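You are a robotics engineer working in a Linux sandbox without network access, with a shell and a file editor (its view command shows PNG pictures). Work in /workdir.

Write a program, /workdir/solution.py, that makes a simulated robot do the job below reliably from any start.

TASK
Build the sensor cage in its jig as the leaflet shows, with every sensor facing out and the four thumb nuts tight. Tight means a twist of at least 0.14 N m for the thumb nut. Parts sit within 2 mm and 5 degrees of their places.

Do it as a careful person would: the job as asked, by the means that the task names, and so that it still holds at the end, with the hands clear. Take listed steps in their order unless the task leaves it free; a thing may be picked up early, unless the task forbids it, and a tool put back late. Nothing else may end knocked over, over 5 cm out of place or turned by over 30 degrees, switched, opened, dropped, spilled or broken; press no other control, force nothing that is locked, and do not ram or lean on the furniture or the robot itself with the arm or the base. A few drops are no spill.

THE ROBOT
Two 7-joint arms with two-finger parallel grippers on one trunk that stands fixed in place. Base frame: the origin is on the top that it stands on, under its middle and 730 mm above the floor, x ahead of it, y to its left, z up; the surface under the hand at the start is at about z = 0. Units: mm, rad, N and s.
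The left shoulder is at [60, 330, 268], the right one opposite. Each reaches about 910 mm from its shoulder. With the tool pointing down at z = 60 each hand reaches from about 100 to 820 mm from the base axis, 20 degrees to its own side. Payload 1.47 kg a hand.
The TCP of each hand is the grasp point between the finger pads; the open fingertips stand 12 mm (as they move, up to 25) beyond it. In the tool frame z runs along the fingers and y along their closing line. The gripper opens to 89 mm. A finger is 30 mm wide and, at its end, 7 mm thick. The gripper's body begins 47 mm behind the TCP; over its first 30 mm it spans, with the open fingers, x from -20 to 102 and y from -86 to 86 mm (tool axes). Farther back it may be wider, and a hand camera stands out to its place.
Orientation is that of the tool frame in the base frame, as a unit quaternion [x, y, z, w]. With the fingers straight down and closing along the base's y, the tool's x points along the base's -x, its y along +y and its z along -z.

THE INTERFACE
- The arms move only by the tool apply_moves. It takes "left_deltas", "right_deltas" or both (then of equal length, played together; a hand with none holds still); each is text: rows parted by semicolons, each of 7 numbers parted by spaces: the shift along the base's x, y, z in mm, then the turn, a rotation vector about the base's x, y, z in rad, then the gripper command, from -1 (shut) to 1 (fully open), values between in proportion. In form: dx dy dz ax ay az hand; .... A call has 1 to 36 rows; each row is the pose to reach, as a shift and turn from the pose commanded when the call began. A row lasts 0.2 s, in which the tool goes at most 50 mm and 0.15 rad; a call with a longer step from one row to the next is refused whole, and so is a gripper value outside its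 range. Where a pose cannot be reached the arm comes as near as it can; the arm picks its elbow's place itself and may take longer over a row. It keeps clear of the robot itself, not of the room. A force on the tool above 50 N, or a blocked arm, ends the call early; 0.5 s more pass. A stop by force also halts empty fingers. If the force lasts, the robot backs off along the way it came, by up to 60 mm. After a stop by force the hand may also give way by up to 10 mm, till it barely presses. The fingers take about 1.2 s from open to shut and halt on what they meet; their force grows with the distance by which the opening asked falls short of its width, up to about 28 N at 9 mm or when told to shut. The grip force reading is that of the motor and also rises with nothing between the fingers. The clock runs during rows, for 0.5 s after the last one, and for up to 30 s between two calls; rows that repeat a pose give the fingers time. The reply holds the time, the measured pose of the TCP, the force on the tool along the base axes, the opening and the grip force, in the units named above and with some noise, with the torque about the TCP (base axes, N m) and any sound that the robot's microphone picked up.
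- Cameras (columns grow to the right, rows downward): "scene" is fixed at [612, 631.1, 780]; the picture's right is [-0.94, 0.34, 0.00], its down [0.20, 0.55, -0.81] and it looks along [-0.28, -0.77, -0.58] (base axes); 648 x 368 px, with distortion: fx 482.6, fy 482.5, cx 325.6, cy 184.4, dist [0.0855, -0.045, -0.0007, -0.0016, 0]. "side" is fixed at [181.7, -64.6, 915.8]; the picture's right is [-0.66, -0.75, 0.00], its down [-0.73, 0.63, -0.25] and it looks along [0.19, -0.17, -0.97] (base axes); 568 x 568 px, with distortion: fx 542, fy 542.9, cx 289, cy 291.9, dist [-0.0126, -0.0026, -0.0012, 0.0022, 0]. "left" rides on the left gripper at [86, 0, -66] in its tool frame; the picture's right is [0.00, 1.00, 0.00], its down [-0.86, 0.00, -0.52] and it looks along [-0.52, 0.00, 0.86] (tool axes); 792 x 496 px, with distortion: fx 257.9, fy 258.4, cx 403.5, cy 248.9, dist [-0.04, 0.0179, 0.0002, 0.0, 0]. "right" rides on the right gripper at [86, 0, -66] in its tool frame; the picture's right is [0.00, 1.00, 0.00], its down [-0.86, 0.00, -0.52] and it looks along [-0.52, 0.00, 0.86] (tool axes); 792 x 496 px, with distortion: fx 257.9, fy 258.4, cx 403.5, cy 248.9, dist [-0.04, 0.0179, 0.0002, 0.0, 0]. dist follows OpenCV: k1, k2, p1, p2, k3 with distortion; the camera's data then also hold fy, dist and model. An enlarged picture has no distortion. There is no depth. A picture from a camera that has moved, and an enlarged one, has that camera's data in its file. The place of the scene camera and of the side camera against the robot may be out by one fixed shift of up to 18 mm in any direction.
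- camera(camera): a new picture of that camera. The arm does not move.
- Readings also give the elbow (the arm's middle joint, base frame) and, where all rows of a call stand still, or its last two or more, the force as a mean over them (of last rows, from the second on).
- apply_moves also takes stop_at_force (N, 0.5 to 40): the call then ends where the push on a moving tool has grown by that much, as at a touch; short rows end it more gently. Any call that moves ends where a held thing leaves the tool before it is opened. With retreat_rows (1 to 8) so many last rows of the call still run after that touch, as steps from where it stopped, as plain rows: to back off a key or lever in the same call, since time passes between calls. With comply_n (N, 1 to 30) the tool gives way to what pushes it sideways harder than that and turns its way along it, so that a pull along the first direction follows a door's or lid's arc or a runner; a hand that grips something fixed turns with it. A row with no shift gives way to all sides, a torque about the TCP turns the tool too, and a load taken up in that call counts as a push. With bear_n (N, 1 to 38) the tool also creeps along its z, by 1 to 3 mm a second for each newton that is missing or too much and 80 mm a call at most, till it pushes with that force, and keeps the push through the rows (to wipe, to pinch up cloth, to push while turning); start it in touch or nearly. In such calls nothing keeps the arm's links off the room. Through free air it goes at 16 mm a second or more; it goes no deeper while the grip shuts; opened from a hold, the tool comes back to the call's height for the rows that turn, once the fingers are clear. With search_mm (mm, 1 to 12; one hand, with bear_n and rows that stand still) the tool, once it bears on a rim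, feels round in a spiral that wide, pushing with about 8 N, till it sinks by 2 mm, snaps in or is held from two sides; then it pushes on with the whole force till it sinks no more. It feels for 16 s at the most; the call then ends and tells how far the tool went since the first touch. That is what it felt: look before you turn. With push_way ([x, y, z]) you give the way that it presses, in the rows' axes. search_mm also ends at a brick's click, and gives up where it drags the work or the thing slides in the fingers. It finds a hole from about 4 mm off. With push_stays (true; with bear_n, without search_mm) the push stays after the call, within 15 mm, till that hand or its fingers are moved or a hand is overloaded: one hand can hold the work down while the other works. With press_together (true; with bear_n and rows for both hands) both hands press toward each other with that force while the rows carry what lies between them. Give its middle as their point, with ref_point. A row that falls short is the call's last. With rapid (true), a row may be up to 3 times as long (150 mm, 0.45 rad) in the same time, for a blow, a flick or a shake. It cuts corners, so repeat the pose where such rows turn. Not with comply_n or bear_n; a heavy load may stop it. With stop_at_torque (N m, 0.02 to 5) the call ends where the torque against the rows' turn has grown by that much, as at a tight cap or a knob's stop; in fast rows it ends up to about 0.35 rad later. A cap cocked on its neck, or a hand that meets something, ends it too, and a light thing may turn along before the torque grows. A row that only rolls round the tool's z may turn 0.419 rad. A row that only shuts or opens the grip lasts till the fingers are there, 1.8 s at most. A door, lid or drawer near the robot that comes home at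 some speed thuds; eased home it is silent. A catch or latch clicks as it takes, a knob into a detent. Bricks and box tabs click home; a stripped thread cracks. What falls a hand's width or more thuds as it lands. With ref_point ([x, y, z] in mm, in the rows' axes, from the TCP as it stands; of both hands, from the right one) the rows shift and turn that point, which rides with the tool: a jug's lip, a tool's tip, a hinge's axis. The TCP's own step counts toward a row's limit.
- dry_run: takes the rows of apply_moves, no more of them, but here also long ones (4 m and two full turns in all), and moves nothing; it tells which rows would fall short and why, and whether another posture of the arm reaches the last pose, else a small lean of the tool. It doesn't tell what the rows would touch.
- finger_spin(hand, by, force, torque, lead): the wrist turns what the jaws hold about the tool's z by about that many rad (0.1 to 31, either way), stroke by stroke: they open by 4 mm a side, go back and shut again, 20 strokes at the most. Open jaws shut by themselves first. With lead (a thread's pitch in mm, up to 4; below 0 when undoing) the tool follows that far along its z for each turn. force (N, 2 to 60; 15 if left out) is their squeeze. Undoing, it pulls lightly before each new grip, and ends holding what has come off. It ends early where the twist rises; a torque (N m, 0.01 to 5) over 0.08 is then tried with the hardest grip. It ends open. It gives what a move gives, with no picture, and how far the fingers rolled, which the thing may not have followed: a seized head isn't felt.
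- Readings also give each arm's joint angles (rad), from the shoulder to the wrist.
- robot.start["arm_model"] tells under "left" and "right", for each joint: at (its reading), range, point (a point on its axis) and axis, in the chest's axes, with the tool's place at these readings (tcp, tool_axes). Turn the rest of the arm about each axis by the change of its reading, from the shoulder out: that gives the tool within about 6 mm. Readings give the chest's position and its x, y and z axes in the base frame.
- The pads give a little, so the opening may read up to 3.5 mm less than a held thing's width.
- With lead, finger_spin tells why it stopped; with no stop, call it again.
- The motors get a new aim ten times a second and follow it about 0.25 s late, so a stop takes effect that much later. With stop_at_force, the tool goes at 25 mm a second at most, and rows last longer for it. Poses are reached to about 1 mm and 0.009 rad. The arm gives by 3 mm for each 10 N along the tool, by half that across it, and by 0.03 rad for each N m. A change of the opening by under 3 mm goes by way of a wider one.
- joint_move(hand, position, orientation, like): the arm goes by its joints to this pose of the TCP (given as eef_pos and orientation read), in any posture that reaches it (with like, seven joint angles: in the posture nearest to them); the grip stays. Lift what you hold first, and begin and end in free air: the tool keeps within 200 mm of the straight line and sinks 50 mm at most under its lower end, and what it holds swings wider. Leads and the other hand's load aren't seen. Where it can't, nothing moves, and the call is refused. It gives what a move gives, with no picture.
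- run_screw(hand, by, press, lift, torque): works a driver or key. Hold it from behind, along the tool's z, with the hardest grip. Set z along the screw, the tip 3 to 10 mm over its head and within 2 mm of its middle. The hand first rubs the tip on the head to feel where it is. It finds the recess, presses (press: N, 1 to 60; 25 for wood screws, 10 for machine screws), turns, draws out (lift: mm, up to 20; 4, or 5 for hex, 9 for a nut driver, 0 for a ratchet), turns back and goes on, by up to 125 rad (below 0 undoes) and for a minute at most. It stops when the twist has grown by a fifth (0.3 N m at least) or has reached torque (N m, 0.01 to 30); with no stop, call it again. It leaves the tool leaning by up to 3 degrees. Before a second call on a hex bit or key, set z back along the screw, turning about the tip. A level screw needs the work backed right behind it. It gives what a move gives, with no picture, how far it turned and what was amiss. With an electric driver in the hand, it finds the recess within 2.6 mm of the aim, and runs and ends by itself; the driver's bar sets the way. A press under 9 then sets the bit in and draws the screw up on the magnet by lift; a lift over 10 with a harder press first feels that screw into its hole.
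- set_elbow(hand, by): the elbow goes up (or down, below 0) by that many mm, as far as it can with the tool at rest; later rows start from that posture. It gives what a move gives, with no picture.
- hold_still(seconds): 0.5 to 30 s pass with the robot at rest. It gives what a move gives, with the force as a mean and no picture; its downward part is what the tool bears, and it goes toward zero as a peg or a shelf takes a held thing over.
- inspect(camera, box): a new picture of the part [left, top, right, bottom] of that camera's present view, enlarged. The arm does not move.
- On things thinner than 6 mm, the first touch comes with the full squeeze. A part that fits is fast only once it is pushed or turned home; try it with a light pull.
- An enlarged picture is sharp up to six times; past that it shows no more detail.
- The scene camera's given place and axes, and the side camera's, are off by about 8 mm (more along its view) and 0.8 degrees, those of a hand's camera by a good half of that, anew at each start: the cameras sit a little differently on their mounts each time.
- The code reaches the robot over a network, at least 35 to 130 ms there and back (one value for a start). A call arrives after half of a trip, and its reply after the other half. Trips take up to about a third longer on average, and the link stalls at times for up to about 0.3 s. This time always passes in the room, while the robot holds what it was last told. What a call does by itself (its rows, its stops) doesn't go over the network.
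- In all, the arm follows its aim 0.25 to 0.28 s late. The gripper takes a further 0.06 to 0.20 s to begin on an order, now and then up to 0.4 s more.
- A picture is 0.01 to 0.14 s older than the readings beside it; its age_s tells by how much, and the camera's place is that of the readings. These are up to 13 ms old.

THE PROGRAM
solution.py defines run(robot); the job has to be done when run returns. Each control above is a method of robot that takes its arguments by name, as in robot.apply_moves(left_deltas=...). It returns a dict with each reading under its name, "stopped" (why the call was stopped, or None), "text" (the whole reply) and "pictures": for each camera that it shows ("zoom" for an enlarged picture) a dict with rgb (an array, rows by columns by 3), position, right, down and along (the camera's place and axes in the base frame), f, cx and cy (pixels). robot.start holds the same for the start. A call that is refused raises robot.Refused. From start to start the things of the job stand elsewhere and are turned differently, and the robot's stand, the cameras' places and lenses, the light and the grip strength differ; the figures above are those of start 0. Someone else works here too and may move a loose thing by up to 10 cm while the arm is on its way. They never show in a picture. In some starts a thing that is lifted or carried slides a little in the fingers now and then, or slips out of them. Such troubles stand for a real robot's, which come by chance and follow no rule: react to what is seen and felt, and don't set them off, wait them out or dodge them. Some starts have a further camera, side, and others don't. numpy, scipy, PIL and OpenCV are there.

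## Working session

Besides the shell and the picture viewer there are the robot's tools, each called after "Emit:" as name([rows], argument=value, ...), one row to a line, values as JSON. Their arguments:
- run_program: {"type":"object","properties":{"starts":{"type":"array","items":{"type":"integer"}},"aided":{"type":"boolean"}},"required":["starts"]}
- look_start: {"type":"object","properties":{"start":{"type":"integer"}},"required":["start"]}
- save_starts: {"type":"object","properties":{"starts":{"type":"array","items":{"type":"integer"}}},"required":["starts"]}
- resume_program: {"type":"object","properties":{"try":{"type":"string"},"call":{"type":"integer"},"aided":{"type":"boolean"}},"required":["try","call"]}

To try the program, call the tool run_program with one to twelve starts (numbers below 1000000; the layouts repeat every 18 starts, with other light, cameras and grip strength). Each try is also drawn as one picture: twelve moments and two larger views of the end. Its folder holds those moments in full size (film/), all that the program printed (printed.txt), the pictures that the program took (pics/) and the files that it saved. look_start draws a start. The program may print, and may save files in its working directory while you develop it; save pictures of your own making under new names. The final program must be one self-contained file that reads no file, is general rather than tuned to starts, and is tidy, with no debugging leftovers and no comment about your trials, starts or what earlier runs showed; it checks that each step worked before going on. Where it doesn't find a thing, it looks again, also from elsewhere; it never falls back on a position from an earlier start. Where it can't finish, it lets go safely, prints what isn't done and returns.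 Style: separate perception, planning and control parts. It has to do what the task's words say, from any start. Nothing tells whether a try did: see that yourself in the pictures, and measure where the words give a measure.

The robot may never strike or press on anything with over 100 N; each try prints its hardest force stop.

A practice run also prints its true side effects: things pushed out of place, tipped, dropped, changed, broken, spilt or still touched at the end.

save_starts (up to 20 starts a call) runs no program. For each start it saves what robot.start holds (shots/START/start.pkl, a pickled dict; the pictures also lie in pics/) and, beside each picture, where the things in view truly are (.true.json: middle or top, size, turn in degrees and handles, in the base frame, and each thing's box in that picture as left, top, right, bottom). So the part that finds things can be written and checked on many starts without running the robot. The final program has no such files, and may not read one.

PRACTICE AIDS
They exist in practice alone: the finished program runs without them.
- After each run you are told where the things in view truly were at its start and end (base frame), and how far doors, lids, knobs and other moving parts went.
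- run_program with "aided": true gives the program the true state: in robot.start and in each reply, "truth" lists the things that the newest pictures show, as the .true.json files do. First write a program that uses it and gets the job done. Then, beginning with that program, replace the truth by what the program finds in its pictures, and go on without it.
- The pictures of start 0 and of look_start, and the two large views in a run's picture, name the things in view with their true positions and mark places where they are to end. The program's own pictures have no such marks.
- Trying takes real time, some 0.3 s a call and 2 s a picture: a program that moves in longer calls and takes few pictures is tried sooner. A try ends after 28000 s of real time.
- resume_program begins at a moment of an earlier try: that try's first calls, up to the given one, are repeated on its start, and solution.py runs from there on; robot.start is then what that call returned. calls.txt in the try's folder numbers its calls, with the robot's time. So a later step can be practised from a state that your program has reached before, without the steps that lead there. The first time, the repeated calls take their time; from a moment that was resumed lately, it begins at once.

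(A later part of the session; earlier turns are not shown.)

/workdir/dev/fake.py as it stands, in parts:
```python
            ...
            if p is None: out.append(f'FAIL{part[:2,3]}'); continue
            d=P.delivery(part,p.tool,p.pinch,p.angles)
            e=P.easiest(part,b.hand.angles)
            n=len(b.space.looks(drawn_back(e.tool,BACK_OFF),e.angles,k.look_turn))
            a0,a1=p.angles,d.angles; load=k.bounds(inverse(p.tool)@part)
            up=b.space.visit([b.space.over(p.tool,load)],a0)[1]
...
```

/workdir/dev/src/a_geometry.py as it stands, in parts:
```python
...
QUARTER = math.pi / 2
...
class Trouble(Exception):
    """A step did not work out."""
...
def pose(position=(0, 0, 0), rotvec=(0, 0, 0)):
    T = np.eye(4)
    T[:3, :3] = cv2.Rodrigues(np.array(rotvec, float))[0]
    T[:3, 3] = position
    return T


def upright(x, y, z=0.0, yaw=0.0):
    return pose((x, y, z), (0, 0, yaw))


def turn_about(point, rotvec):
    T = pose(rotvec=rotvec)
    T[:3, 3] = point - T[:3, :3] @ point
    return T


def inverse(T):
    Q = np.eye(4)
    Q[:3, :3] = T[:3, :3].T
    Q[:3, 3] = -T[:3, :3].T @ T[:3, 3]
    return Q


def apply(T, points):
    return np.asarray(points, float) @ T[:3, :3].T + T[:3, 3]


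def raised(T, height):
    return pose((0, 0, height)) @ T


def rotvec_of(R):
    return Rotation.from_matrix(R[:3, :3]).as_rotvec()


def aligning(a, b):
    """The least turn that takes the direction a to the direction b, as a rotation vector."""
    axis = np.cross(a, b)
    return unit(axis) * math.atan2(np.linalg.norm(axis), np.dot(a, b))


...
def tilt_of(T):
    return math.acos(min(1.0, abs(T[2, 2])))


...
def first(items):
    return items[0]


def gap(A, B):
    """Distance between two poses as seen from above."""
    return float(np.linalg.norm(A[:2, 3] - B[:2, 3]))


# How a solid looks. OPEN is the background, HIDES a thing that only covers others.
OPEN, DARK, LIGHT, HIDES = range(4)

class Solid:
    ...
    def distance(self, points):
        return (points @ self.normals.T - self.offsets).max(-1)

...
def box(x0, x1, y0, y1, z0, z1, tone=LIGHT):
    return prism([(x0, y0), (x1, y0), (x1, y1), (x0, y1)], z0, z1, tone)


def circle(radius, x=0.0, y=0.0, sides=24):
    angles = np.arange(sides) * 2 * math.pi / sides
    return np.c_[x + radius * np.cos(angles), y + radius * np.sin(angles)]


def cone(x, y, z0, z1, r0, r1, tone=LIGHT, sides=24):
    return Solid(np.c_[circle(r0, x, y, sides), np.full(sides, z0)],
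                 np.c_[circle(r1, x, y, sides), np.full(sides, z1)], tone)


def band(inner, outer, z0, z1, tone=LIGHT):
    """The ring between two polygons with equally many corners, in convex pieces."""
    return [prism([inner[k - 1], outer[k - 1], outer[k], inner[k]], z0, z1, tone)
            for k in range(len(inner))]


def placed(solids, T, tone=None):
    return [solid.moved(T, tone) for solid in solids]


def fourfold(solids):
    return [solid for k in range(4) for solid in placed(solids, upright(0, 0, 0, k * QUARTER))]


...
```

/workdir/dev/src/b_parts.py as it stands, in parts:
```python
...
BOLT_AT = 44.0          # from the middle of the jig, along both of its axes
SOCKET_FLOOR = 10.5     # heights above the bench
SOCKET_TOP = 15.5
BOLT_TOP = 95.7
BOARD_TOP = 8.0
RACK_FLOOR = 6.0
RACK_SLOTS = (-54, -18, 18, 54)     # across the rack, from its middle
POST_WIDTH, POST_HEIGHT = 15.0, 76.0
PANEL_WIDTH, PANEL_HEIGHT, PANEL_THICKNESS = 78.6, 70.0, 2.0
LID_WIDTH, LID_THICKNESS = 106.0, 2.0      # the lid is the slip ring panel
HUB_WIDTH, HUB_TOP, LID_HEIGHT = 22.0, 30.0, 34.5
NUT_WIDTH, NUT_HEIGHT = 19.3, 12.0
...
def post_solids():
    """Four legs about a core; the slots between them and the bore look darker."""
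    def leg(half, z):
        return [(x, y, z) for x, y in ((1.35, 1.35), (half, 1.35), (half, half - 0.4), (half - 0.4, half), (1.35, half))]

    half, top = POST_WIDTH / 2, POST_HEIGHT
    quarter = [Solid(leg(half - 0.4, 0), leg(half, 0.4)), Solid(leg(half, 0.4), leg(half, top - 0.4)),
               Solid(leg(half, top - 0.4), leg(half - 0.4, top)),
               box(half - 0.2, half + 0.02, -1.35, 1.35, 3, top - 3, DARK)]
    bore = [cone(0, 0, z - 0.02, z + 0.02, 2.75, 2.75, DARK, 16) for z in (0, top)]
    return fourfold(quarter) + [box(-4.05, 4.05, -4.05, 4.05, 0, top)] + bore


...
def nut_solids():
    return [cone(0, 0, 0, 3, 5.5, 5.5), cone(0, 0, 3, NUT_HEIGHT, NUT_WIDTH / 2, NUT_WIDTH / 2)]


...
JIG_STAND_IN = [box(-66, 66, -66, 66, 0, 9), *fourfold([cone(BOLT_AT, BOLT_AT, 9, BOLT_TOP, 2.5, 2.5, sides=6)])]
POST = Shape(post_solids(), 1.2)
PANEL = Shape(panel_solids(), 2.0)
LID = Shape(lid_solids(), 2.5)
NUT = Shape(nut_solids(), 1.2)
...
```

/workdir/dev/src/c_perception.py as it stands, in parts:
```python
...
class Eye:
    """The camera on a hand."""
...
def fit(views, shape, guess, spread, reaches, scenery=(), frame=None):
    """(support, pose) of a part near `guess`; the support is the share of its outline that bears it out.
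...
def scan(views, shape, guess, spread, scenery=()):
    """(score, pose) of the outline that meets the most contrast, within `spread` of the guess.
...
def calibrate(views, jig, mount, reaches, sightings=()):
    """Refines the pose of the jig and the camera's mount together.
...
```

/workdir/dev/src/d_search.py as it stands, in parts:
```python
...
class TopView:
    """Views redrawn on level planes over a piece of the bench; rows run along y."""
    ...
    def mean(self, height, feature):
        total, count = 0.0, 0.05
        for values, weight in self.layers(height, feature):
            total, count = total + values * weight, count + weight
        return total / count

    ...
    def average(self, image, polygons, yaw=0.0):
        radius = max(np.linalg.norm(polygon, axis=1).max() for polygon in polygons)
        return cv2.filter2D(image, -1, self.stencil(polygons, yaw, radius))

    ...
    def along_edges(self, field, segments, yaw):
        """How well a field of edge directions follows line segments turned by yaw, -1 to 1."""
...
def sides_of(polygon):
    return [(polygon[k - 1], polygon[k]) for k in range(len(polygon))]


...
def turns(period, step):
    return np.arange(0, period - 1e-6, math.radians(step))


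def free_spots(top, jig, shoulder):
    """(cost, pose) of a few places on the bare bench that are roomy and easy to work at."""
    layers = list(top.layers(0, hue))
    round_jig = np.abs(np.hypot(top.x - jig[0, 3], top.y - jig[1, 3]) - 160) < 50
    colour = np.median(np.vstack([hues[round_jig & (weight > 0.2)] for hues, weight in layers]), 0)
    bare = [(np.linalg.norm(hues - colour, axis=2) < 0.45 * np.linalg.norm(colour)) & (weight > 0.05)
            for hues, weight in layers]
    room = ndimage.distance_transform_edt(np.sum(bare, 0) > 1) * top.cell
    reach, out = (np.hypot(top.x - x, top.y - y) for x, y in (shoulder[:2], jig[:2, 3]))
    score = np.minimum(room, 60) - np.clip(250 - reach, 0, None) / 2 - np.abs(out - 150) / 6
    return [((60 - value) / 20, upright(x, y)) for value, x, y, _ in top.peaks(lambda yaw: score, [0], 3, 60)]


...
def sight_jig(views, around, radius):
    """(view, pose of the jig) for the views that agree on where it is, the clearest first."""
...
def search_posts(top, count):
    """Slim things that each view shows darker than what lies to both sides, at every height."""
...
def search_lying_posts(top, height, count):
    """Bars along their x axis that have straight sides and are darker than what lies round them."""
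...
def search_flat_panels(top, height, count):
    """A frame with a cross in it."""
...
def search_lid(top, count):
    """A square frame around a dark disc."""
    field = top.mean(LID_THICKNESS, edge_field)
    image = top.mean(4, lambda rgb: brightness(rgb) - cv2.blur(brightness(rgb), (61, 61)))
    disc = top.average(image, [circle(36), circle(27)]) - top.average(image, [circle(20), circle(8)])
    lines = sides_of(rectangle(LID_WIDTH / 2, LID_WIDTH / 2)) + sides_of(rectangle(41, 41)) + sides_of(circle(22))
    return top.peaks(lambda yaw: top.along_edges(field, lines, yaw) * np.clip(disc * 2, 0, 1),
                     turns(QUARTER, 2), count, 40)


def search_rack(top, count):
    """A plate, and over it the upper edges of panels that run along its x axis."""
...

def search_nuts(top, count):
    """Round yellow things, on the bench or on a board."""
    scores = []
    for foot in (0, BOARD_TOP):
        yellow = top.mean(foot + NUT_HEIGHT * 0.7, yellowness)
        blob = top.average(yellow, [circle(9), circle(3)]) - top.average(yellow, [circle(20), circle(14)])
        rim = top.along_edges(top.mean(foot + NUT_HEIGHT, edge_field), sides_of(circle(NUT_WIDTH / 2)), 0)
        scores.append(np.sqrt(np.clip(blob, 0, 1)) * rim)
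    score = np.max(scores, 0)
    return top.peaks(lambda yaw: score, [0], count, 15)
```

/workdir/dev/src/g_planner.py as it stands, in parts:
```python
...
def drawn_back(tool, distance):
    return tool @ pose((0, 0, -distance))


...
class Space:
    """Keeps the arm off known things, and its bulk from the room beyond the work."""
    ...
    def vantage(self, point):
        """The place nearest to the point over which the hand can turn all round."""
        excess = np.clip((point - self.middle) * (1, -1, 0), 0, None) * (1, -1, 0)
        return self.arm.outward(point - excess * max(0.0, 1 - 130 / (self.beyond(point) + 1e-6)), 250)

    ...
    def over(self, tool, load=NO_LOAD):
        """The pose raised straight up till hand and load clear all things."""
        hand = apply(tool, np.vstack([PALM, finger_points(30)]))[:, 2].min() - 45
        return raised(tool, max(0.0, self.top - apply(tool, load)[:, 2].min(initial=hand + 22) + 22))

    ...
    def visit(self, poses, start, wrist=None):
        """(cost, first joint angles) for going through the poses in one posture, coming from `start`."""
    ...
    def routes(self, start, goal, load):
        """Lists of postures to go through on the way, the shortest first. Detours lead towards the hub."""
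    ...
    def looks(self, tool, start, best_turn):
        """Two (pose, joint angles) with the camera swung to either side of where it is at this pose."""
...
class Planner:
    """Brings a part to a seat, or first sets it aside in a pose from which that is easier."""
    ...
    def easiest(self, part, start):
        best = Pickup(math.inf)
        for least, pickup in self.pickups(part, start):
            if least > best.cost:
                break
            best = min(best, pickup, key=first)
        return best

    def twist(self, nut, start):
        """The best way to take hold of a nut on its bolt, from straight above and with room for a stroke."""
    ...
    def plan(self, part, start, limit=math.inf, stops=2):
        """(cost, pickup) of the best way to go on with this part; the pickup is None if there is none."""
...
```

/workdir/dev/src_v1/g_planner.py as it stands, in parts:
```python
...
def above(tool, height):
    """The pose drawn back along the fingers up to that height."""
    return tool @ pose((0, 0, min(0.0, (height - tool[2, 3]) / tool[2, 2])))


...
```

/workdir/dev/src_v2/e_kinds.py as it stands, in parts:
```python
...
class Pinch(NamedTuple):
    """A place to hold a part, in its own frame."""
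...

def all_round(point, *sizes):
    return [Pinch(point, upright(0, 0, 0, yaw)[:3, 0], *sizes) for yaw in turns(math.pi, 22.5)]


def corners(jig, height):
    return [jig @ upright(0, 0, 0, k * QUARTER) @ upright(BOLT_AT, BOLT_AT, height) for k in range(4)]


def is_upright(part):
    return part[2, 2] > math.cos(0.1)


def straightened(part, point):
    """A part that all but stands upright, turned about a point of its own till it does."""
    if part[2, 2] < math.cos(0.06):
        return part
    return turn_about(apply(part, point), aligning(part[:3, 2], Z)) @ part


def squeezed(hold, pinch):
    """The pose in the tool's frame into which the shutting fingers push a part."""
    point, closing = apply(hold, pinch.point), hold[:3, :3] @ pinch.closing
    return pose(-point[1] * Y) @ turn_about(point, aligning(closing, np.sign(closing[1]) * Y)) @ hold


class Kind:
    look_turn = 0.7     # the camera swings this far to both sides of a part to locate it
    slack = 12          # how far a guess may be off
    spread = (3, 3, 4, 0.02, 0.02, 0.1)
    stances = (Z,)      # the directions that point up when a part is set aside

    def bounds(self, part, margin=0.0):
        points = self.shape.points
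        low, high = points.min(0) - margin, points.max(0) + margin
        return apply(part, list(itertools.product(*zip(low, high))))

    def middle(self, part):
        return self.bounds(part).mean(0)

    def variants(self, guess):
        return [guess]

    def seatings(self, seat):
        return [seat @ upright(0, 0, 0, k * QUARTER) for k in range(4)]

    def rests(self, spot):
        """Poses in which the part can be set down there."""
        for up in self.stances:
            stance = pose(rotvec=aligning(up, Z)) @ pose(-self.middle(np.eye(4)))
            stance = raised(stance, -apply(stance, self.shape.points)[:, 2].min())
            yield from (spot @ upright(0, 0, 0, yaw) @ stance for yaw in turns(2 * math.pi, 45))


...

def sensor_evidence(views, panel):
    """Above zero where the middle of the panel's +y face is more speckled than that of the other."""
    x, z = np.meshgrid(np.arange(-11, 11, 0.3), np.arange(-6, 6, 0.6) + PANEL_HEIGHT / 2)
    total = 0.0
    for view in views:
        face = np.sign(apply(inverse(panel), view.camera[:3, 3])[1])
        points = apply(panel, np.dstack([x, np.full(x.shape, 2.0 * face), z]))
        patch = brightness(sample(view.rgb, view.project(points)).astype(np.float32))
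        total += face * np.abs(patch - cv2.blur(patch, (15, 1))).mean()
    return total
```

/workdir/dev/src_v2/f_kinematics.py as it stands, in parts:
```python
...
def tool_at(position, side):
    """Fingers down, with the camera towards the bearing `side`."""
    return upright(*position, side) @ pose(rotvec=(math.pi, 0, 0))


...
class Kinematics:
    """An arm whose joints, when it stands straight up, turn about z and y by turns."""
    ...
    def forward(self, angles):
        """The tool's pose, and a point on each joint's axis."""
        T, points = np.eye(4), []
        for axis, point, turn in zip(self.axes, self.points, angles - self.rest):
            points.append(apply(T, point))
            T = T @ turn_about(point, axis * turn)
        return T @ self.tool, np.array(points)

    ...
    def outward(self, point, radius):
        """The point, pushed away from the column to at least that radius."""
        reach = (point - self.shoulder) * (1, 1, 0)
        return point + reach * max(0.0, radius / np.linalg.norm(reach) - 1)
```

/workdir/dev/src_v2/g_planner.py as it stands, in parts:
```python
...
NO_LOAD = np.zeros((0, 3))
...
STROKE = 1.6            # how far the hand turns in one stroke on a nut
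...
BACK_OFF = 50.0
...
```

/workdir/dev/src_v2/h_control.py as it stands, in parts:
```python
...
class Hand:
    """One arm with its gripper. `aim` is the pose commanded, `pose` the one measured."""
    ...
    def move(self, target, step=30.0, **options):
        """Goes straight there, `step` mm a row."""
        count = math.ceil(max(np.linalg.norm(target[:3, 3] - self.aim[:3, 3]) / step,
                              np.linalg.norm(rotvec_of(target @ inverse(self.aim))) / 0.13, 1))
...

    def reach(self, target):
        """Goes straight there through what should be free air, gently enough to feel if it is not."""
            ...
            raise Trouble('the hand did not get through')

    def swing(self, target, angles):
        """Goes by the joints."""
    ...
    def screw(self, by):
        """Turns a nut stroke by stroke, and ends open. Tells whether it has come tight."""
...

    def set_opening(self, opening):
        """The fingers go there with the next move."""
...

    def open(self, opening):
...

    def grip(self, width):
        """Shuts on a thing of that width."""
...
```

View /workdir/dev/v.png

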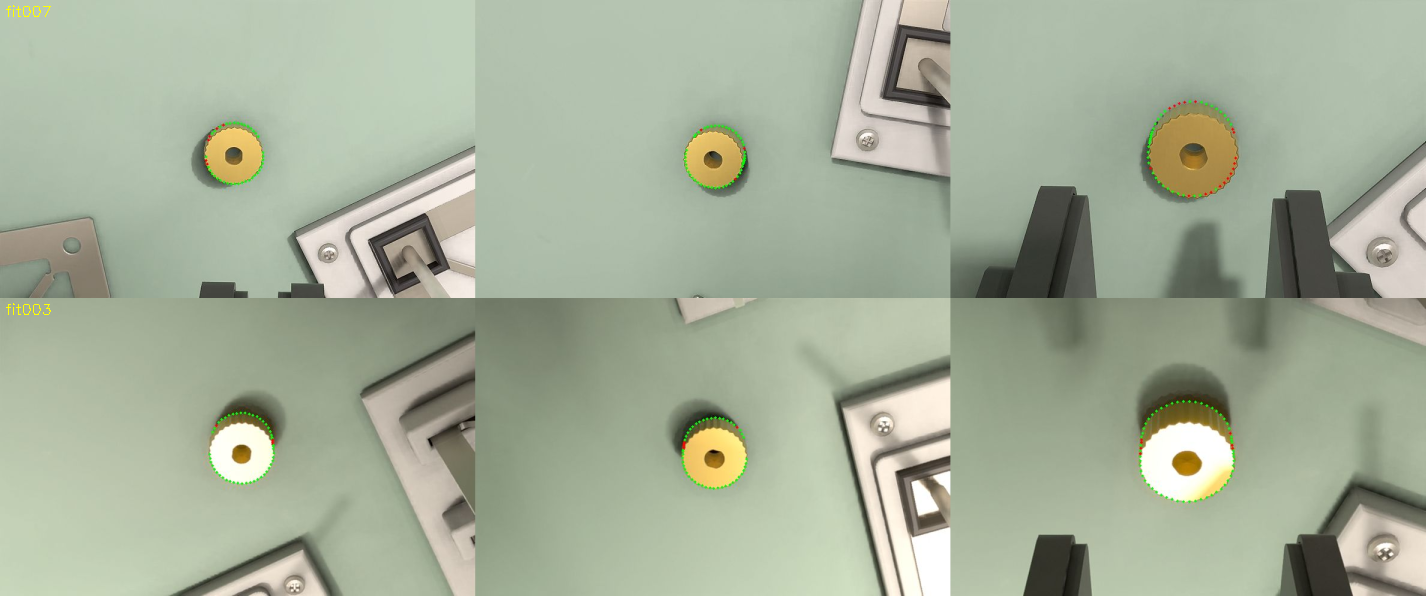

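```bash
cd /workdir/dev; python - <<'E'
def sub(f,a,b,n=1):
    s=open(f).read(); assert s.count(a)>=1,(f,a); open(f,'w').write(s.replace(a,b) if n==0 else s.replace(a,b,n))
sub('src/a_geometry.py',"""# How a solid looks. OPEN is the background, HIDES a thing that only covers others.
OPEN, DARK, LIGHT, HIDES = range(4)""","""# How a solid looks. OPEN is the background, FACE a flat end that catches the light in its own way,
# HIDES a thing that only covers others.
OPEN, DARK, LIGHT, FACE, HIDES = range(5)""")
sub('src/a_geometry.py',"""def band(""","""def disc(z, radius, tone):
    return cone(0, 0, z - 0.02, z + 0.02, radius, radius, tone)


def band(""")
sub('src/b_parts.py',"""    bore = [cone(0, 0, z - 0.02, z + 0.02, 2.75, 2.75, DARK, 16) for z in (0, top)]
    return fourfold(quarter) + [box(-4.05, 4.05, -4.05, 4.05, 0, top)] + bore""","""    return fourfold(quarter) + [box(-4.05, 4.05, -4.05, 4.05, 0, top), disc(0, 2.75, DARK), disc(top, 2.75, DARK)]""")
sub('src/b_parts.py',"""    return [cone(0, 0, 0, 3, 5.5, 5.5), cone(0, 0, 3, NUT_HEIGHT, NUT_WIDTH / 2, NUT_WIDTH / 2)]""",
'''    """A knurled head on a collar."""
    head, collar, top = NUT_WIDTH / 2, 5.5, NUT_HEIGHT
    return [cone(0, 0, 0, 3, collar, collar), cone(0, 0, 3, top, head, head),
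            disc(0, collar, FACE), disc(3, head, FACE), disc(top, head, FACE),
            disc(-0.05, 2.9, DARK), disc(top + 0.05, 2.9, DARK)]''')
sub('src/d_search.py',"""    disc = top.average(image, [circle(36)""","""    hub = top.average(image, [circle(36)""")
sub('src/d_search.py',"np.clip(disc * 2, 0, 1)","np.clip(hub * 2, 0, 1)")
sub('src/d_search.py','''def search_nuts(top, count):
    """Round yellow things, on the bench or on a board."""
    scores = []
    for foot in (0, BOARD_TOP):
        yellow = top.mean(foot + NUT_HEIGHT * 0.7, yellowness)
        blob = top.average(yellow, [circle(9), circle(3)]) - top.average(yellow, [circle(20), circle(14)])
        rim = top.along_edges(top.mean(foot + NUT_HEIGHT, edge_field), sides_of(circle(NUT_WIDTH / 2)), 0)
        scores.append(np.sqrt(np.clip(blob, 0, 1)) * rim)
''','''def yellow_spots(top, height):
    yellow = top.mean(height, yellowness)
    return np.clip(top.average(yellow, [circle(9), circle(3)]) - top.average(yellow, [circle(20), circle(14)]), 0, 1)


def search_nuts(top, count):
    """Round yellow things, on the bench or on a board."""
    scores = []
    for foot in (0, BOARD_TOP):
        rim = top.along_edges(top.mean(foot + NUT_HEIGHT, edge_field), sides_of(circle(NUT_WIDTH / 2)), 0)
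        scores.append(np.sqrt(yellow_spots(top, foot + NUT_HEIGHT * 0.7)) * rim)
''')
f='src/e_kinds.py'; s=open(f).read()
head=s[:s.index('class Kind:')]
head=head.replace('''def all_round(point, *sizes):
    return [Pinch(point, upright(0, 0, 0, yaw)[:3, 0], *sizes) for yaw in turns(math.pi, 22.5)]


''','')
head=head.replace('''def straightened(part, point):''','''def distinct(sightings, kind):
    """Of (score, pose) pairs that stand for the same part, only the best; the best first."""
    kept = []
    for score, part in sorted(sightings, key=first, reverse=True):
        if all(kind.apart(part, other) for _, other in kept):
            kept.append((score, part))
    return kept


def straightened(part, point):''')
open(f,'w').write(head+'''STRAY_SLACK = (5, 5, 5, 0.12, 0.12, 0.12)
STRAY_SPREAD = (2, 2, 3, 0.06, 0.06, 0.1)


class Kind:
    """Each kind has `guesses` for its parts as they are laid out, and `leads` for those that have strayed."""

    look_turn = 0.7                             # the camera swings this far to both sides of a part
    slack = (12, 12, 2, 0.02, 0.02, 0.28)       # how far a guess may be off, along and about the part's axes
    spread = (3, 3, 4, 0.02, 0.02, 0.1)         # the same, once it has been scanned for
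    stances = (Z,)                              # the directions that point up when a part is set aside

    def bounds(self, part, margin=0.0):
        points = self.shape.points
        low, high = points.min(0) - margin, points.max(0) + margin
        return apply(part, list(itertools.product(*zip(low, high))))

    def middle(self, part):
        return apply(part, self.shape.middle)

    def foot(self, part):
        return apply(part, self.shape.points)[:, 2].min()

    def apart(self, part, other):
        return np.linalg.norm(self.middle(part) - self.middle(other)) > 11

    def turned(self, part, rotvec):
        return part @ turn_about(self.shape.middle, rotvec)

    def stance(self, up, middle, yaw):
        return upright(*middle, yaw) @ pose(rotvec=aligning(up, Z)) @ pose(-self.shape.middle)

    def variants(self, guess):
        """Poses that are hard to tell from the guess at a distance."""
        return [guess]

    def twins(self, part):
        """Poses that come to the same."""
        return [part]

    def refine(self, views, guess, reaches, scenery):
        return fit(views, self.shape, guess, self.spread if is_upright(guess) else STRAY_SPREAD, reaches, scenery)

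    def locate(self, views, guess, scenery):
        """(support, pose) of the part in close views of the guess."""
        scans = sorted((scan(views, self.shape, variant, self.slack, scenery) for variant in self.variants(guess)), key=first)
        starts = [guess, *(part for _, part in scans[-3:]), scan(views, self.shape, guess, STRAY_SLACK, scenery)[1]]
        return max((self.refine(views, start, (2.5, 1.5, 1, 0.6), scenery) for start in starts), key=first)

    def oriented(self, views, part):
        return part

    def seatings(self, seat):
        return [seat @ upright(0, 0, 0, k * QUARTER) for k in range(4)]

    def sits(self, part, seat):
        turn = min(np.linalg.norm(rotvec_of(inverse(seating) @ part)) for seating in self.seatings(seat))
        return np.abs(self.middle(part) - self.middle(seat)).max() < 2.5 and turn < 0.09

    def rests(self, spot):
        """Poses in which the part can be set down there."""
        for up, yaw in itertools.product(self.stances, turns(2 * math.pi, 45)):
            rest = self.stance(up, spot, yaw)
            yield raised(rest, -self.foot(rest))

    def topple(self, rest):
        """How far tilted a part may be let go, and still fall into this rest."""
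        return 0.0


class Post(Kind):
    name, shape = 'corner post', POST
    entry = BOLT_TOP - SOCKET_FLOOR
    stand_in = [box(-7.4, 7.4, -7.4, 7.4, 0, POST_HEIGHT, DARK)]
    pinches = [Pinch(height * Z, closing, POST_WIDTH, 28, 15) for height in (45, 61) for closing in (X, Y)]
    stances = (Z, X, Y, -X, -Y)

    def guesses(self, top):
        return [upright(x, y, BOARD_TOP) for score, x, y, _ in search_posts(top, 6) if score > 0.25]

    def leads(self, top, homes):
        for _, x, y, _ in search_posts(top, 8):
            yield from ((variant, (6, 6, 5, 0.03, 0.03, 0.3)) for variant in self.variants(upright(x, y, 4)))
        for height in (10, 20):
            for _, x, y, yaw in search_lying_posts(top, height + 5, 5):
                yield self.stance(-X, (x, y, height), yaw), (7, 4, 7, 0.08, 0.25, 0.15)

    def variants(self, guess):
        return [guess @ upright(0, 0, 0, yaw) for yaw in turns(QUARTER, 30)]

    def twins(self, part):
        return [twin for twin in (part, self.turned(part, math.pi * X)) if twin[2, 2] > -0.5]

    def seats(self, jig):
        return corners(jig, SOCKET_FLOOR)


class Panel(Kind):
    """Once its sensor has been found, a panel's y axis points to that side."""

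    name, shape = 'sensor panel', PANEL
    look_turn = 1.1
    slack = (12, 12, 2, 0.05, 0.01, 0.04)
    spread = (2, 2, 1, 0.04, 0.01, 0.04)
    entry = SOCKET_FLOOR + POST_HEIGHT - SOCKET_TOP
    stand_in = [box(-39.3, 39.3, -1, 1, 0, PANEL_HEIGHT, HIDES)]
    pinches = ([Pinch(np.array((x, 0, z)), Y, PANEL_THICKNESS, 16, 8.5)
                for x, z in ((0, 61.5), (0, 8.5), (-30.8, 35), (30.8, 35))]
               + [Pinch(48 * Z, X, PANEL_WIDTH, 87, 5, -1.5, 6), Pinch(35 * Z, Z, PANEL_HEIGHT, 82, 5, -1.5, 6)])
    stances = (Y, -Y)

    def guesses(self, top):
        _, x, y, yaw = search_rack(top, 1)[0]
        return [upright(x, y, RACK_FLOOR, yaw) @ upright(0, slot) for slot in RACK_SLOTS]

    def leads(self, top, homes):
        slots = [part for _, part in distinct([(0, slot) for slot in homes + self.guesses(top)], self)]
        for slot, along, tilt in itertools.product(slots, (-36, 0, 36), (-0.42, -0.21, 0, 0.21, 0.42)):
            yield slot @ pose((along, 0, 2), (tilt, 0, 0)), (18, 12, 4, 0.11, 0.02, 0.06)
        for height in (5, 18):
            for _, x, y, yaw in search_flat_panels(top, height, 3):
                yield self.stance(Y, (x, y, height), yaw), (3, 7, 3, 0.25, 0.05, 0.25)

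    def twins(self, part):
        return [twin for twin in (part, self.turned(part, math.pi * Y)) if twin[2, 2] > -0.5]

    def oriented(self, views, part):
        return part if sensor_evidence(views, part) > 0 else self.turned(part, math.pi * Z)

    def seats(self, jig):
        return [jig @ upright(0, 0, 0, k * QUARTER) @ upright(0, BOLT_AT, SOCKET_TOP) for k in range(4)]

    def seatings(self, seat):
        return [seat]

    def topple(self, rest):
        return 0.9


class Lid(Kind):
    name, shape = 'slip ring panel', LID
    slack = (8, 8, 2, 0.01, 0.01, 0.05)
    spread = (3, 3, 2, 0.02, 0.02, 0.05)
    entry = BOLT_TOP - SOCKET_FLOOR - POST_HEIGHT
    stand_in = [box(-53, 53, -53, 53, 0, LID_THICKNESS, HIDES), cone(0, 0, 2, LID_HEIGHT, 11, 11, HIDES, 8)]
    pinches = [Pinch(19 * Z, upright(0, 0, 0, yaw)[:3, 0], HUB_WIDTH, 38, 11) for yaw in turns(math.pi, 22.5)]

    def guesses(self, top):
        return [upright(x, y, 0, yaw) for score, x, y, yaw in search_lid(top, 2) if score > 0.15]

    def leads(self, top, homes):
        return [(upright(x, y, 6, yaw), (5, 5, 8, 0.2, 0.2, 0.04)) for _, x, y, yaw in search_lid(top, 3)]

    def seats(self, jig):
        return [raised(jig, SOCKET_FLOOR + POST_HEIGHT)]


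class Nut(Kind):
    name, shape = 'thumb nut', NUT
    slack = (7, 7, 7, 0.1, 0.1, 0)
    spread = (3, 3, 4, 0.06, 0.06, 0)
    entry = BOLT_TOP - SOCKET_FLOOR - POST_HEIGHT - LID_THICKNESS
    stand_in = [cone(0, 0, 0, NUT_HEIGHT, 9.6, 9.6, HIDES, 8)]
    pinches = [Pinch(7.5 * Z, X, NUT_WIDTH, 29, 5)]
    stances = (Z, Y, -Y)

    def guesses(self, top):
        return [upright(x, y, BOARD_TOP / 2) for score, x, y, _ in search_nuts(top, 6) if score > 0.25]

    def leads(self, top, homes):
        spots = np.maximum(yellow_spots(top, 8), yellow_spots(top, 20))
        peaks = search_nuts(top, 6) + top.peaks(lambda yaw: spots, [0], 8, 15)
        for _, guess in distinct([(-rank, upright(x, y, 7)) for rank, (_, x, y, _) in enumerate(peaks)], self):
            yield from ((variant, (7, 7, 9, 0.2, 0.2, 0)) for variant in self.variants(guess)[:6])

    def variants(self, guess):
        """Upright, upside down, and on its side."""
        middle = self.middle(guess)
        level = self.stance(Z, middle, 0)
        return [level, self.turned(level, math.pi * X), *(self.stance(Y, middle, yaw) for yaw in turns(2 * math.pi, 45))]

    def twins(self, part):
        level = math.atan2(-part[2, 0], part[2, 1]) if tilt_of(part) > 0.1 else 0.0
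        return [part @ upright(0, 0, 0, level + yaw) for yaw in turns(math.pi, 22.5)]

    def seats(self, jig):
        return corners(jig, SOCKET_FLOOR + POST_HEIGHT + LID_THICKNESS)

    def seatings(self, seat):
        return [seat @ upright(0, 0, 0, yaw) for yaw in turns(2 * math.pi, 22.5)]

    def sits(self, part, seat, height=2.0):
        return gap(part, seat) < 2.5 and abs(part[2, 3] - seat[2, 3]) < height and part[2, 2] > math.cos(0.2)

    def topple(self, rest):
        return 0.45 if is_upright(rest) else 0.2


'''+s[s.index('def sensor_evidence'):])
E
cat > src/i_task.py <<'E'
# ======================================================================================
# The job
# ======================================================================================

class Builder:
    PATIENCE = 16       # steps that may go by without a part being fitted

    def __init__(self, robot):
        self.robot = robot
        self.hand, self.idle_hand = Hand(robot, 'right'), Hand(robot, 'left')
        self.arm = Kinematics(robot.start, 'right')
        self.eye, self.space = Eye(robot, self.hand), Space(self.arm)
        self.kinds = [Post(), Panel(), Lid(), Nut()]
        self.homes = {kind: [] for kind in self.kinds}      # where the parts were laid out
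        self.loose = {kind: [] for kind in self.kinds}      # where they are believed to be, the next one first
        self.fitted = {kind: {} for kind in self.kinds}     # by the number of the seat
        self.tight, self.mistaken = set(), []
        self.jig, self.spots, self.load = None, [], NO_LOAD
        self.doubt = None                                   # a place where things may not be as believed

    # ---------------------------------------------------------------- what is where

    def free_seats(self, kind):
        return {number: seat for number, seat in enumerate(kind.seats(self.jig)) if number not in self.fitted[kind]}

    def stand_ins(self, kind, part):
        """Rough solids for the known parts, other than this one."""
        return [solid for other_kind in self.kinds for other in (*self.loose[other_kind], *self.fitted[other_kind].values())
                if other_kind is not kind or kind.apart(part, other) for solid in placed(other_kind.stand_in, other)]

    def scenery(self, kind, part):
        solids = placed(JIG_STAND_IN, self.jig, HIDES) + self.stand_ins(kind, part)
        return [solid for solid in solids if np.linalg.norm(solid.centre - kind.middle(part)) < 130]

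    def planner(self, kind, part):
        """A planner for this part, among all the others."""
        self.space.things = placed(JIG_STAND_IN, self.jig) + self.stand_ins(kind, part)
        return Planner(self.space, kind, self.free_seats(kind), self.spots)

    # ---------------------------------------------------------------- getting about

    def rise(self):
        clear = self.space.over(self.hand.aim, self.load)
        if clear[2, 3] > self.hand.aim[2, 3] + 4 and not self.hand.move(clear):
            raise Trouble('the hand could not rise')

    def travel(self, target, angles):
        self.rise()
        for route in self.space.routes(self.hand.angles, angles, self.load) if angles is not None else ():
            with contextlib.suppress(self.robot.Refused):
                for waypoint in route:
                    self.hand.swing(self.arm.forward(waypoint)[0], waypoint)
                return self.hand.swing(target, angles)
        raise Trouble('the arm found no way there')

    @contextlib.contextmanager
    def trying(self, tool):
        """Notes a pose of the tool that leads to trouble, so that later plans avoid it."""
        try:
            yield
        except Dropped:
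            raise
        except Trouble:
            self.space.failed.append(tool)
            raise

    def release(self, opening):
        self.hand.open(opening)
        self.load = NO_LOAD
        self.hand.move(drawn_back(self.hand.aim, BACK_OFF))

    def get_ready(self):
        """Parks the left hand in front of its own shoulder, and brings the right one over the work."""
        left, right, other_arm = self.idle_hand, self.hand, Kinematics(self.robot.start, 'left')
        left.move(pose(other_arm.shoulder * (1, 1, 0) + (290, 0, 330))
                  @ upright(0, 0, 0, -other_arm.bearing(left.pose[:3, 3])) @ pose(rotvec=rotvec_of(left.pose)), 45)
        right.open(4)
        angles = np.r_[self.space.visit([tool_at(self.space.hub + 320 * Z, 0)], right.angles)[1][:6], right.angles[6]]
        right.swing(self.arm.forward(angles)[0], angles)

    def stand_clear(self):
        """Lets go of anything held on the first thing below, and takes the hand up and away."""
        if self.hand.held_width is not None:
            self.hand.move(raised(self.hand.aim, -self.hand.aim[2, 3]), 4, stop_at_force=4)
            self.release(min(self.hand.held_width + 12, Hand.WIDEST))
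        next(self.ring(self.space.hub, 300, [0]), None)

    # ---------------------------------------------------------------- looking round

    def ring(self, centre, height, bearings):
        """Takes the hand over a place, with the camera at each bearing from straight out that it can get to."""
        for bearing in sorted(bearings, key=lambda bearing: bearing * np.sign(self.hand.angles[6])):
            target = tool_at((*centre[:2], height), self.arm.bearing(centre) + bearing)
            with contextlib.suppress(Trouble):
                self.travel(target, self.space.visit([target], self.hand.angles)[1])
                yield bearing

    def look_round(self, centre, height=310, bearings=np.arange(-2.5, 2.6, 1.0)):
        views = [self.eye.wide() for _ in self.ring(centre, height, bearings)]
        if len(views) < 2:
            raise Trouble('the hand could not look round')
        return views

    def survey(self, views):
        """The bench round the jig as seen from above."""
        top = TopView(views, self.jig[:2, 3] - (380, 340), self.jig[:2, 3] + (250, 380), 2.0)
        self.spots = free_spots(top, self.jig, self.arm.shoulder)
        return top

    def measure_jig(self, near):
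        """Finds the exact place of the jig and of the camera on its mount. Gives wide views of the bench."""
        eye, self.space.middle = self.eye, near
        views = self.look_round(self.space.hub)
        seen = sight_jig(views, near, 110)
        if len(seen) < 2:
            raise Trouble('the jig was not seen again')
        wide, sightings = zip(*seen)
        jig, eye.mount, _ = calibrate(wide, sightings[0], np.eye(4), (4, 3, 2, 1.5), sightings)
        outline = apply(jig, list(itertools.product((-56, 56), (-56, 56), (SOCKET_FLOOR, BOLT_TOP))))
        close = []
        for height, bearings in ((260, (-1, 1)), (175, (-2, 0, 2))):
            close += [eye.close(outline) for _ in self.ring(self.arm.outward(jig[:3, 3], 240), height, bearings)]
        jig, eye.mount, support = calibrate(close, jig, eye.mount, (2, 1, 0.6, 0.4))
        if support < 0.55:
            raise Trouble('the jig could not be measured')
        self.jig, self.space.middle = jig, jig[:3, 3]
        for view in views:
            view.mount = eye.mount
        return views

    def take_stock(self):
        """Finds the jig, from other places if need be, and then the parts round it."""
        hub = self.space.hub
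        for shift, height in (((0, 0), 310), ((-30, -60), 270), ((40, 90), 270), ((0, 0), 240)):
            try:
                centre = self.arm.outward(hub + (*shift, 0), 270)
                seen = sight_jig(self.look_round(centre, height, (-2.1, 0, 2.1)), centre, 280)
                if seen:
                    top = self.survey(self.measure_jig(seen[0][1][:3, 3]))
                    break
            except Trouble as trouble:
                print(f'Looking again: {trouble}.')
        else:
            raise Trouble('the jig was not found')
        for kind in self.kinds:
            guesses = [guess for guess in kind.guesses(top) if gap(guess, self.jig) > 70]
            self.homes[kind] = guesses[:len(self.free_seats(kind))]
            self.loose[kind] = list(self.homes[kind])

    def hunt(self, kind, place):
        """Looks round a place for the parts of this kind that are not yet fitted, however they lie."""
        self.hand.set_opening(4)
        self.hand.move(self.space.over(self.hand.aim))
        views = self.look_round(self.space.vantage(place * (1, 1, 0)), 240)
        seats = self.free_seats(kind).values()
        leads = [*kind.leads(self.survey(views), self.homes[kind]), *((part, STRAY_SLACK) for part in (*self.loose[kind], *seats))]
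        scans = distinct([scan(views, kind.shape, *lead) for lead in leads], kind)[:12]
        sightings = [kind.refine(views, part, (2, 1.2), self.scenery(kind, part)) for _, part in scans]
        sightings = [(support, part) for support, part in sightings if support > 0.4] + [(0.55, part) for part in self.loose[kind]]
        sightings = [(support - 0.2 * sum(not kind.apart(part, other) for other in self.mistaken), part)
                     for support, part in sightings if all(kind.apart(part, other) for other in self.fitted[kind].values())]
        parts = [part for merit, part in distinct(sightings, kind) if merit > 0.3][:len(seats)]
        self.loose[kind] = sorted(parts, key=lambda part: np.linalg.norm(kind.middle(part)[:2] - place[:2]))

    def examine(self, kind, guess):
        """Looks closely from two sides. Gives the part's pose and the views."""
        pickup, views = self.planner(kind, guess).easiest(guess, self.hand.angles), []
        if pickup.tool is not None:
            for look, angles in self.space.looks(drawn_back(pickup.tool, BACK_OFF), pickup.angles, kind.look_turn):
                with contextlib.suppress(Trouble), self.trying(look):
                    self.travel(look, angles)
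                    views.append(self.eye.close(kind.bounds(guess, max(kind.slack) + 4)))
        support, part = kind.locate(views, guess, self.scenery(kind, guess)) if views else (0, None)
        if support < 0.45:
            self.mistaken.append(guess)
            raise Trouble('it is not where it was expected')
        return kind.oriented(views, part), views

    # ---------------------------------------------------------------- picking

    def approach(self, kind, views, pickup):
        """Brings the open fingers round the part, after a last look. Gives the part's pose."""
        hand, pinch, part, scenery = self.hand, pickup.pinch, pickup.part, self.scenery(kind, pickup.part)
        self.travel(self.space.over(drawn_back(pickup.tool, BACK_OFF)), pickup.angles)
        hand.set_opening(pinch.opening)
        hand.reach(drawn_back(pickup.tool, BACK_OFF))
        view = self.eye.close(kind.bounds(part, 6))
        support, seen = kind.refine([view], part, (2.5, 1.2, 0.6), scenery)
        if support < 0.3:
            raise Trouble('it is no longer there')
        part = straightened(kind.refine([*views, view], part, (2, 1, 0.6), scenery)[1], pinch.point)
        grasp = part @ inverse(pickup.part) @ pickup.tool
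        hand.move(drawn_back(grasp, BACK_OFF - 10))
        hand.move(grasp, 4, stop_at_force=6)
        if np.linalg.norm(hand.pose[:3, 3] - grasp[:3, 3]) > 4:
            hand.move(drawn_back(grasp, BACK_OFF))
            raise Trouble('the fingers met something')
        return part

    def pick(self, kind, views, pickup):
        """Takes up the part; gives its pose in the tool's frame."""
        hand, pinch = self.hand, pickup.pinch
        part = self.approach(kind, views, pickup)
        try:
            hand.grip(pinch.width)
            hold = squeezed(inverse(hand.pose) @ part, pinch)
            self.load = kind.bounds(hold)
            if not hand.move(raised(hand.aim, 20), 4, stop_at_force=15):
                raise Trouble('it is stuck')
        except Trouble:
            self.release(pinch.opening)
            raise
        self.rise()
        return self.in_hand(kind, hold)

    def in_hand(self, kind, hold):
        """The part's pose in the tool's frame, corrected if it has moved in the fingers."""
        view = self.eye.close(kind.bounds(self.hand.pose @ hold, 10))
        support, part = max((fit([view], kind.shape, view.tool @ hold, (2, 0.5, 3, 0.01, 0.05, 0.01), reaches, frame=view.tool)
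                             for reaches in ((1, 0.6), (4, 2, 1, 0.6), (8, 6, 4, 2, 1, 0.6))), key=first)
        seen = inverse(view.tool) @ part
        moved = np.linalg.norm(kind.bounds(seen) - kind.bounds(hold), axis=1).max()
        return seen if support > 0.5 and moved > 1.2 else hold

    # ---------------------------------------------------------------- placing

    def set_down(self, goal):
        self.hand.reach(raised(goal, 12))
        self.hand.move(raised(goal, -1), 1.5, stop_at_force=4)

    def enter(self, kind, hold, seating):
        """Starts the part into its seat, feeling round for the way in. Gives the tool's pose for the seat."""
        hand = self.hand
        for _ in range(2):
            hand.reach(raised(seating @ inverse(hold), kind.entry + 10))
            hold = self.in_hand(kind, hold)
            goal = seating @ inverse(hold)
            across = goal[:3, 1]
            for a, b in ((0, 0), (0, 0.6), (0, -0.6), (1, 0), (-1, 0), (0, 1.2), (0, -1.2), (2, 0), (-2, 0)):
                aim = pose(a * np.cross(across, Z) + b * across) @ goal
                hand.move(raised(aim, kind.entry + 4), 3)
                hand.move(raised(aim, kind.entry - 6), 0.7, stop_at_force=5)
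                if isinstance(kind, Nut) or hand.pose[2, 3] - goal[2, 3] < kind.entry - 4:
                    return aim
        raise Trouble('it does not go in')

    def insert(self, kind, hold, delivery):
        goal, short = self.enter(kind, hold, delivery.part), delivery.let_go[2, 3] - delivery.part[2, 3]
        if isinstance(kind, Nut):
            self.hand.set_opening(kind.pinches[0].opening)
            self.hand.screw(2 * STROKE)
        elif short > 1:
            self.hand.move(raised(goal, short), 4, stop_at_force=12)
        elif kind.entry < 20 or self.hand.move(raised(goal, 8), 4, stop_at_force=12):
            self.hand.move(raised(goal, -4), 1, stop_at_force=10)

    def deliver(self, kind, planner, hold, pinch):
        """Takes the part to a seat or sets it aside; gives its pose there."""
        delivery = planner.delivery(self.hand.pose @ hold, self.hand.pose, pinch, self.hand.angles)
        if delivery.part is None:
            raise Trouble('there is nowhere to take it')
        goal = delivery.let_go @ inverse(hold)
        with self.trying(goal):
            self.travel(self.space.over(goal, self.load), delivery.angles)
            if delivery.seat is None:
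                self.set_down(delivery.let_go @ inverse(self.in_hand(kind, hold)))
            else:
                self.insert(kind, hold, delivery)
        return delivery.part

    def carry(self, kind, part, views):
        """Takes a part on towards its seat, or back if that fails. Gives its new pose."""
        planner = self.planner(kind, part)
        pickup = planner.plan(straightened(part, kind.shape.middle), self.hand.angles)[1]
        if pickup is None:
            self.mistaken.append(part)
            raise Trouble('there is no way to carry it')
        with self.trying(pickup.tool):
            hold = self.pick(kind, views, pickup)
        try:
            part = self.deliver(kind, planner, hold, pickup.pinch)
        except Dropped:
            raise
        except Trouble as trouble:
            print(f'Putting the {kind.name} back: {trouble}.')
            self.travel(self.space.over(pickup.tool, self.load), pickup.angles)
            self.set_down(pickup.part @ inverse(self.in_hand(kind, hold)))
        self.release(pickup.pinch.opening)
        return part

    def tighten(self, kind, nut, views):
        """Runs a nut down its bolt till the twist is reached."""
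        pickup = self.planner(kind, nut).twist(nut, self.hand.angles)
        if pickup.tool is None:
            raise Trouble('there is no room to turn it')
        with self.trying(pickup.tool):
            self.approach(kind, views, pickup)
            tight = any(self.hand.screw(31) for _ in range(SPINS))
            self.release(pickup.pinch.opening)
            if not tight:
                raise Trouble('it does not come tight')

    # ---------------------------------------------------------------- step by step

    def step(self, kind):
        """Looks at the next part: notes it as fitted if it is, and takes it further if not."""
        guess = self.loose[kind].pop(0)
        self.doubt = kind.middle(guess)
        part, views = self.examine(kind, guess)
        seat, place = min(self.free_seats(kind).items(), key=lambda seat: gap(seat[1], part))
        if kind.sits(part, place) and (not isinstance(kind, Nut) or seat in self.tight):
            self.fitted[kind][seat] = part
        elif isinstance(kind, Nut) and kind.sits(part, place, kind.entry + 2):
            self.loose[kind].insert(0, place)
            self.tighten(kind, raised(place, part[2, 3] - place[2, 3]), views)
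            self.tight.add(seat)
        else:
            self.loose[kind].insert(0, part)
            self.loose[kind][0] = self.carry(kind, part, views)
        self.doubt = None

    def fit_all(self, kind):
        elsewhere = itertools.cycle(apply(self.jig, np.c_[np.vstack([(0, 0), circle(170, sides=5)]), np.zeros(6)]))
        patience = self.PATIENCE
        while self.free_seats(kind):
            if not patience:
                raise Trouble(f'a {kind.name} could not be fitted')
            done = len(self.fitted[kind])
            try:
                if self.doubt is not None or not self.loose[kind]:
                    place, self.doubt = next(elsewhere) if self.doubt is None else self.doubt, None
                    self.hunt(kind, place)
                else:
                    self.step(kind)
            except Dropped:
                print(f'A {kind.name} slipped out of the fingers.')
                self.load, self.doubt = NO_LOAD, self.hand.pose[:3, 3]
                self.loose[kind].pop(0)
            except (Trouble, self.robot.Refused) as trouble:
                print(f'Trouble with a {kind.name}: {trouble}.')
                if self.hand.held_width is not None:
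                    self.stand_clear()
            patience = patience - 1 if len(self.fitted[kind]) == done else self.PATIENCE

    def build(self):
        try:
            self.get_ready()
            self.take_stock()
            for kind in self.kinds:
                self.fit_all(kind)
            print('The cage is built and its four thumb nuts are tight.')
        except (Trouble, self.robot.Refused) as trouble:
            counts = ', '.join(f'{len(kind.seats(np.eye(4))) - len(self.fitted[kind])} x {kind.name}' for kind in self.kinds)
            print(f'Not finished: {trouble}. Still to be fitted: {counts}.')
        with contextlib.suppress(Trouble, self.robot.Refused):
            self.stand_clear()


SPINS = 6


def run(robot):
    Builder(robot).build()
E
python - <<'E'
def sub(f,a,b):
    s=open(f).read(); assert a in s,(f,a); open(f,'w').write(s.replace(a,b,1))
sub('/workdir/dev/src/d_search.py','(cost, pose) of a few places','(cost, point) of a few places')
sub('/workdir/dev/src/d_search.py','[((60 - value) / 20, upright(x, y)) for','[((60 - value) / 20, (x, y, 0)) for')
E
sed -i 's/b.spots=.*/b.spots=[(0,tuple(b.jig[:3,3]+(140,0,0)))]/; s/d=P.delivery(part,/d=P.delivery(p.part,/; s/inverse(p.tool)@part/inverse(p.tool)@p.part/' fake.py
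(OMP_NUM_THREADS=1 python fake.py 0 1 2 3 4 5 6 7 8 > /tmp/f1.txt 2>&1 &  OMP_NUM_THREADS=1 python fake.py 9 10 11 12 13 14 15 16 17 > /tmp/f2.txt 2>&1; wait); cat /tmp/f1.txt /tmp/f2.txt
```

```text
0 | 1.3 1.3 1.8 2.3 | 1.0 1.6 4.1 6.4 | 6.1L | 2.5 2.2 3.0 7.1 46s
1 | 1.3 1.4 1.9 2.2 | 4.0 3.2 3.7 5.1 | 4.3L | 2.3 3.5 7.1 3.5 41s
2 | 1.4 1.5 2.0 2.1h | 3.6 3.4 5.0 7.1 | 6.9LL | 2.4 2.4 2.9 3.2 56s
3 | 1.2 1.7 1.7 2.0 | 8.0 5.7L 4.7 4.1 | 1.8 | 3.7 4.8 2.6 2.9 42s
4 | 1.5 1.4 1.6 1.8h | 1.1 1.8 3.2 6.5 | 4.6L | 4.5 6.3 3.0 17.4LLS 3.0 31s
5 | 1.3 1.3 1.7 1.9hh | 1.7 1.4 2.1 2.7 | 5.8Lh | 2.3 2.6 2.9 4.1 33s
6 | 1.2 1.5 1.8 2.1h | 1.5 1.4 2.1 2.8 | 7.4LL | 3.0 2.5 3.0 3.2 28s
7 | 1.4hh 1.2 1.7 1.9h | 1.2 1.6 2.6 4.1 | 4.4L | 6.6 3.1 7.6j 3.1 40s
8 | 1.2 1.4 2.6 2.2 | 3.0 2.5 3.7 5.0 | 4.6L | 2.1 18.5LLLS 2.3 5.5 2.8 61s
9 | 1.3 1.2 1.9 2.1 | 1.3 2.0 3.4 5.9 | 5.9Lhh | 2.6 5.4 2.9 3.2 50s
10 | 1.1 1.2 2.4 2.2 | 1.7 2.5 5.0 7.6 | 5.4L | 2.5 3.0 15.9LLS 2.1 10.5 72s
11 | 1.7 2.1 3.5L 3.8L | 2.6 3.1 4.2 8.1 | 7.3LL | 2.3 3.1 5.7 6.4 50s
12 | 1.3 1.5 3.6L 3.8L | 4.7 5.2Lh 6.5 9.7L | 7.0LL | 2.4 3.5 4.8 19.8LLS 6.5 62s
13 | 3.2L 3.4L 4.9L 4.7L | 2.2 3.7L 7.2L 10.8LLh | 4.6Lhh | 2.7 18.2LLhhS 3.0 22.9Ffhh 21.8Ffhh 134s
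14 | 1.2 1.2 1.6 1.9hh | 2.0 2.6 4.1 5.9 | 4.1L | 7.5j 2.6 2.2 3.2 44s
15 | 1.3 1.3 1.8 1.9h | 1.4 1.9 3.2 5.0 | 5.2L | 2.4 3.1 3.0 4.4 49s
16 | 1.6 1.5 2.3 2.3 | 1.2 1.6 2.6 4.0 | 8.1LL | 2.4 2.4 4.0 11.2j 51s
17 | 1.2 1.4 1.8 2.4 | 1.8 2.4 4.3 6.3 | 6.1L | 2.0 2.9 3.4 3.8 40s
```

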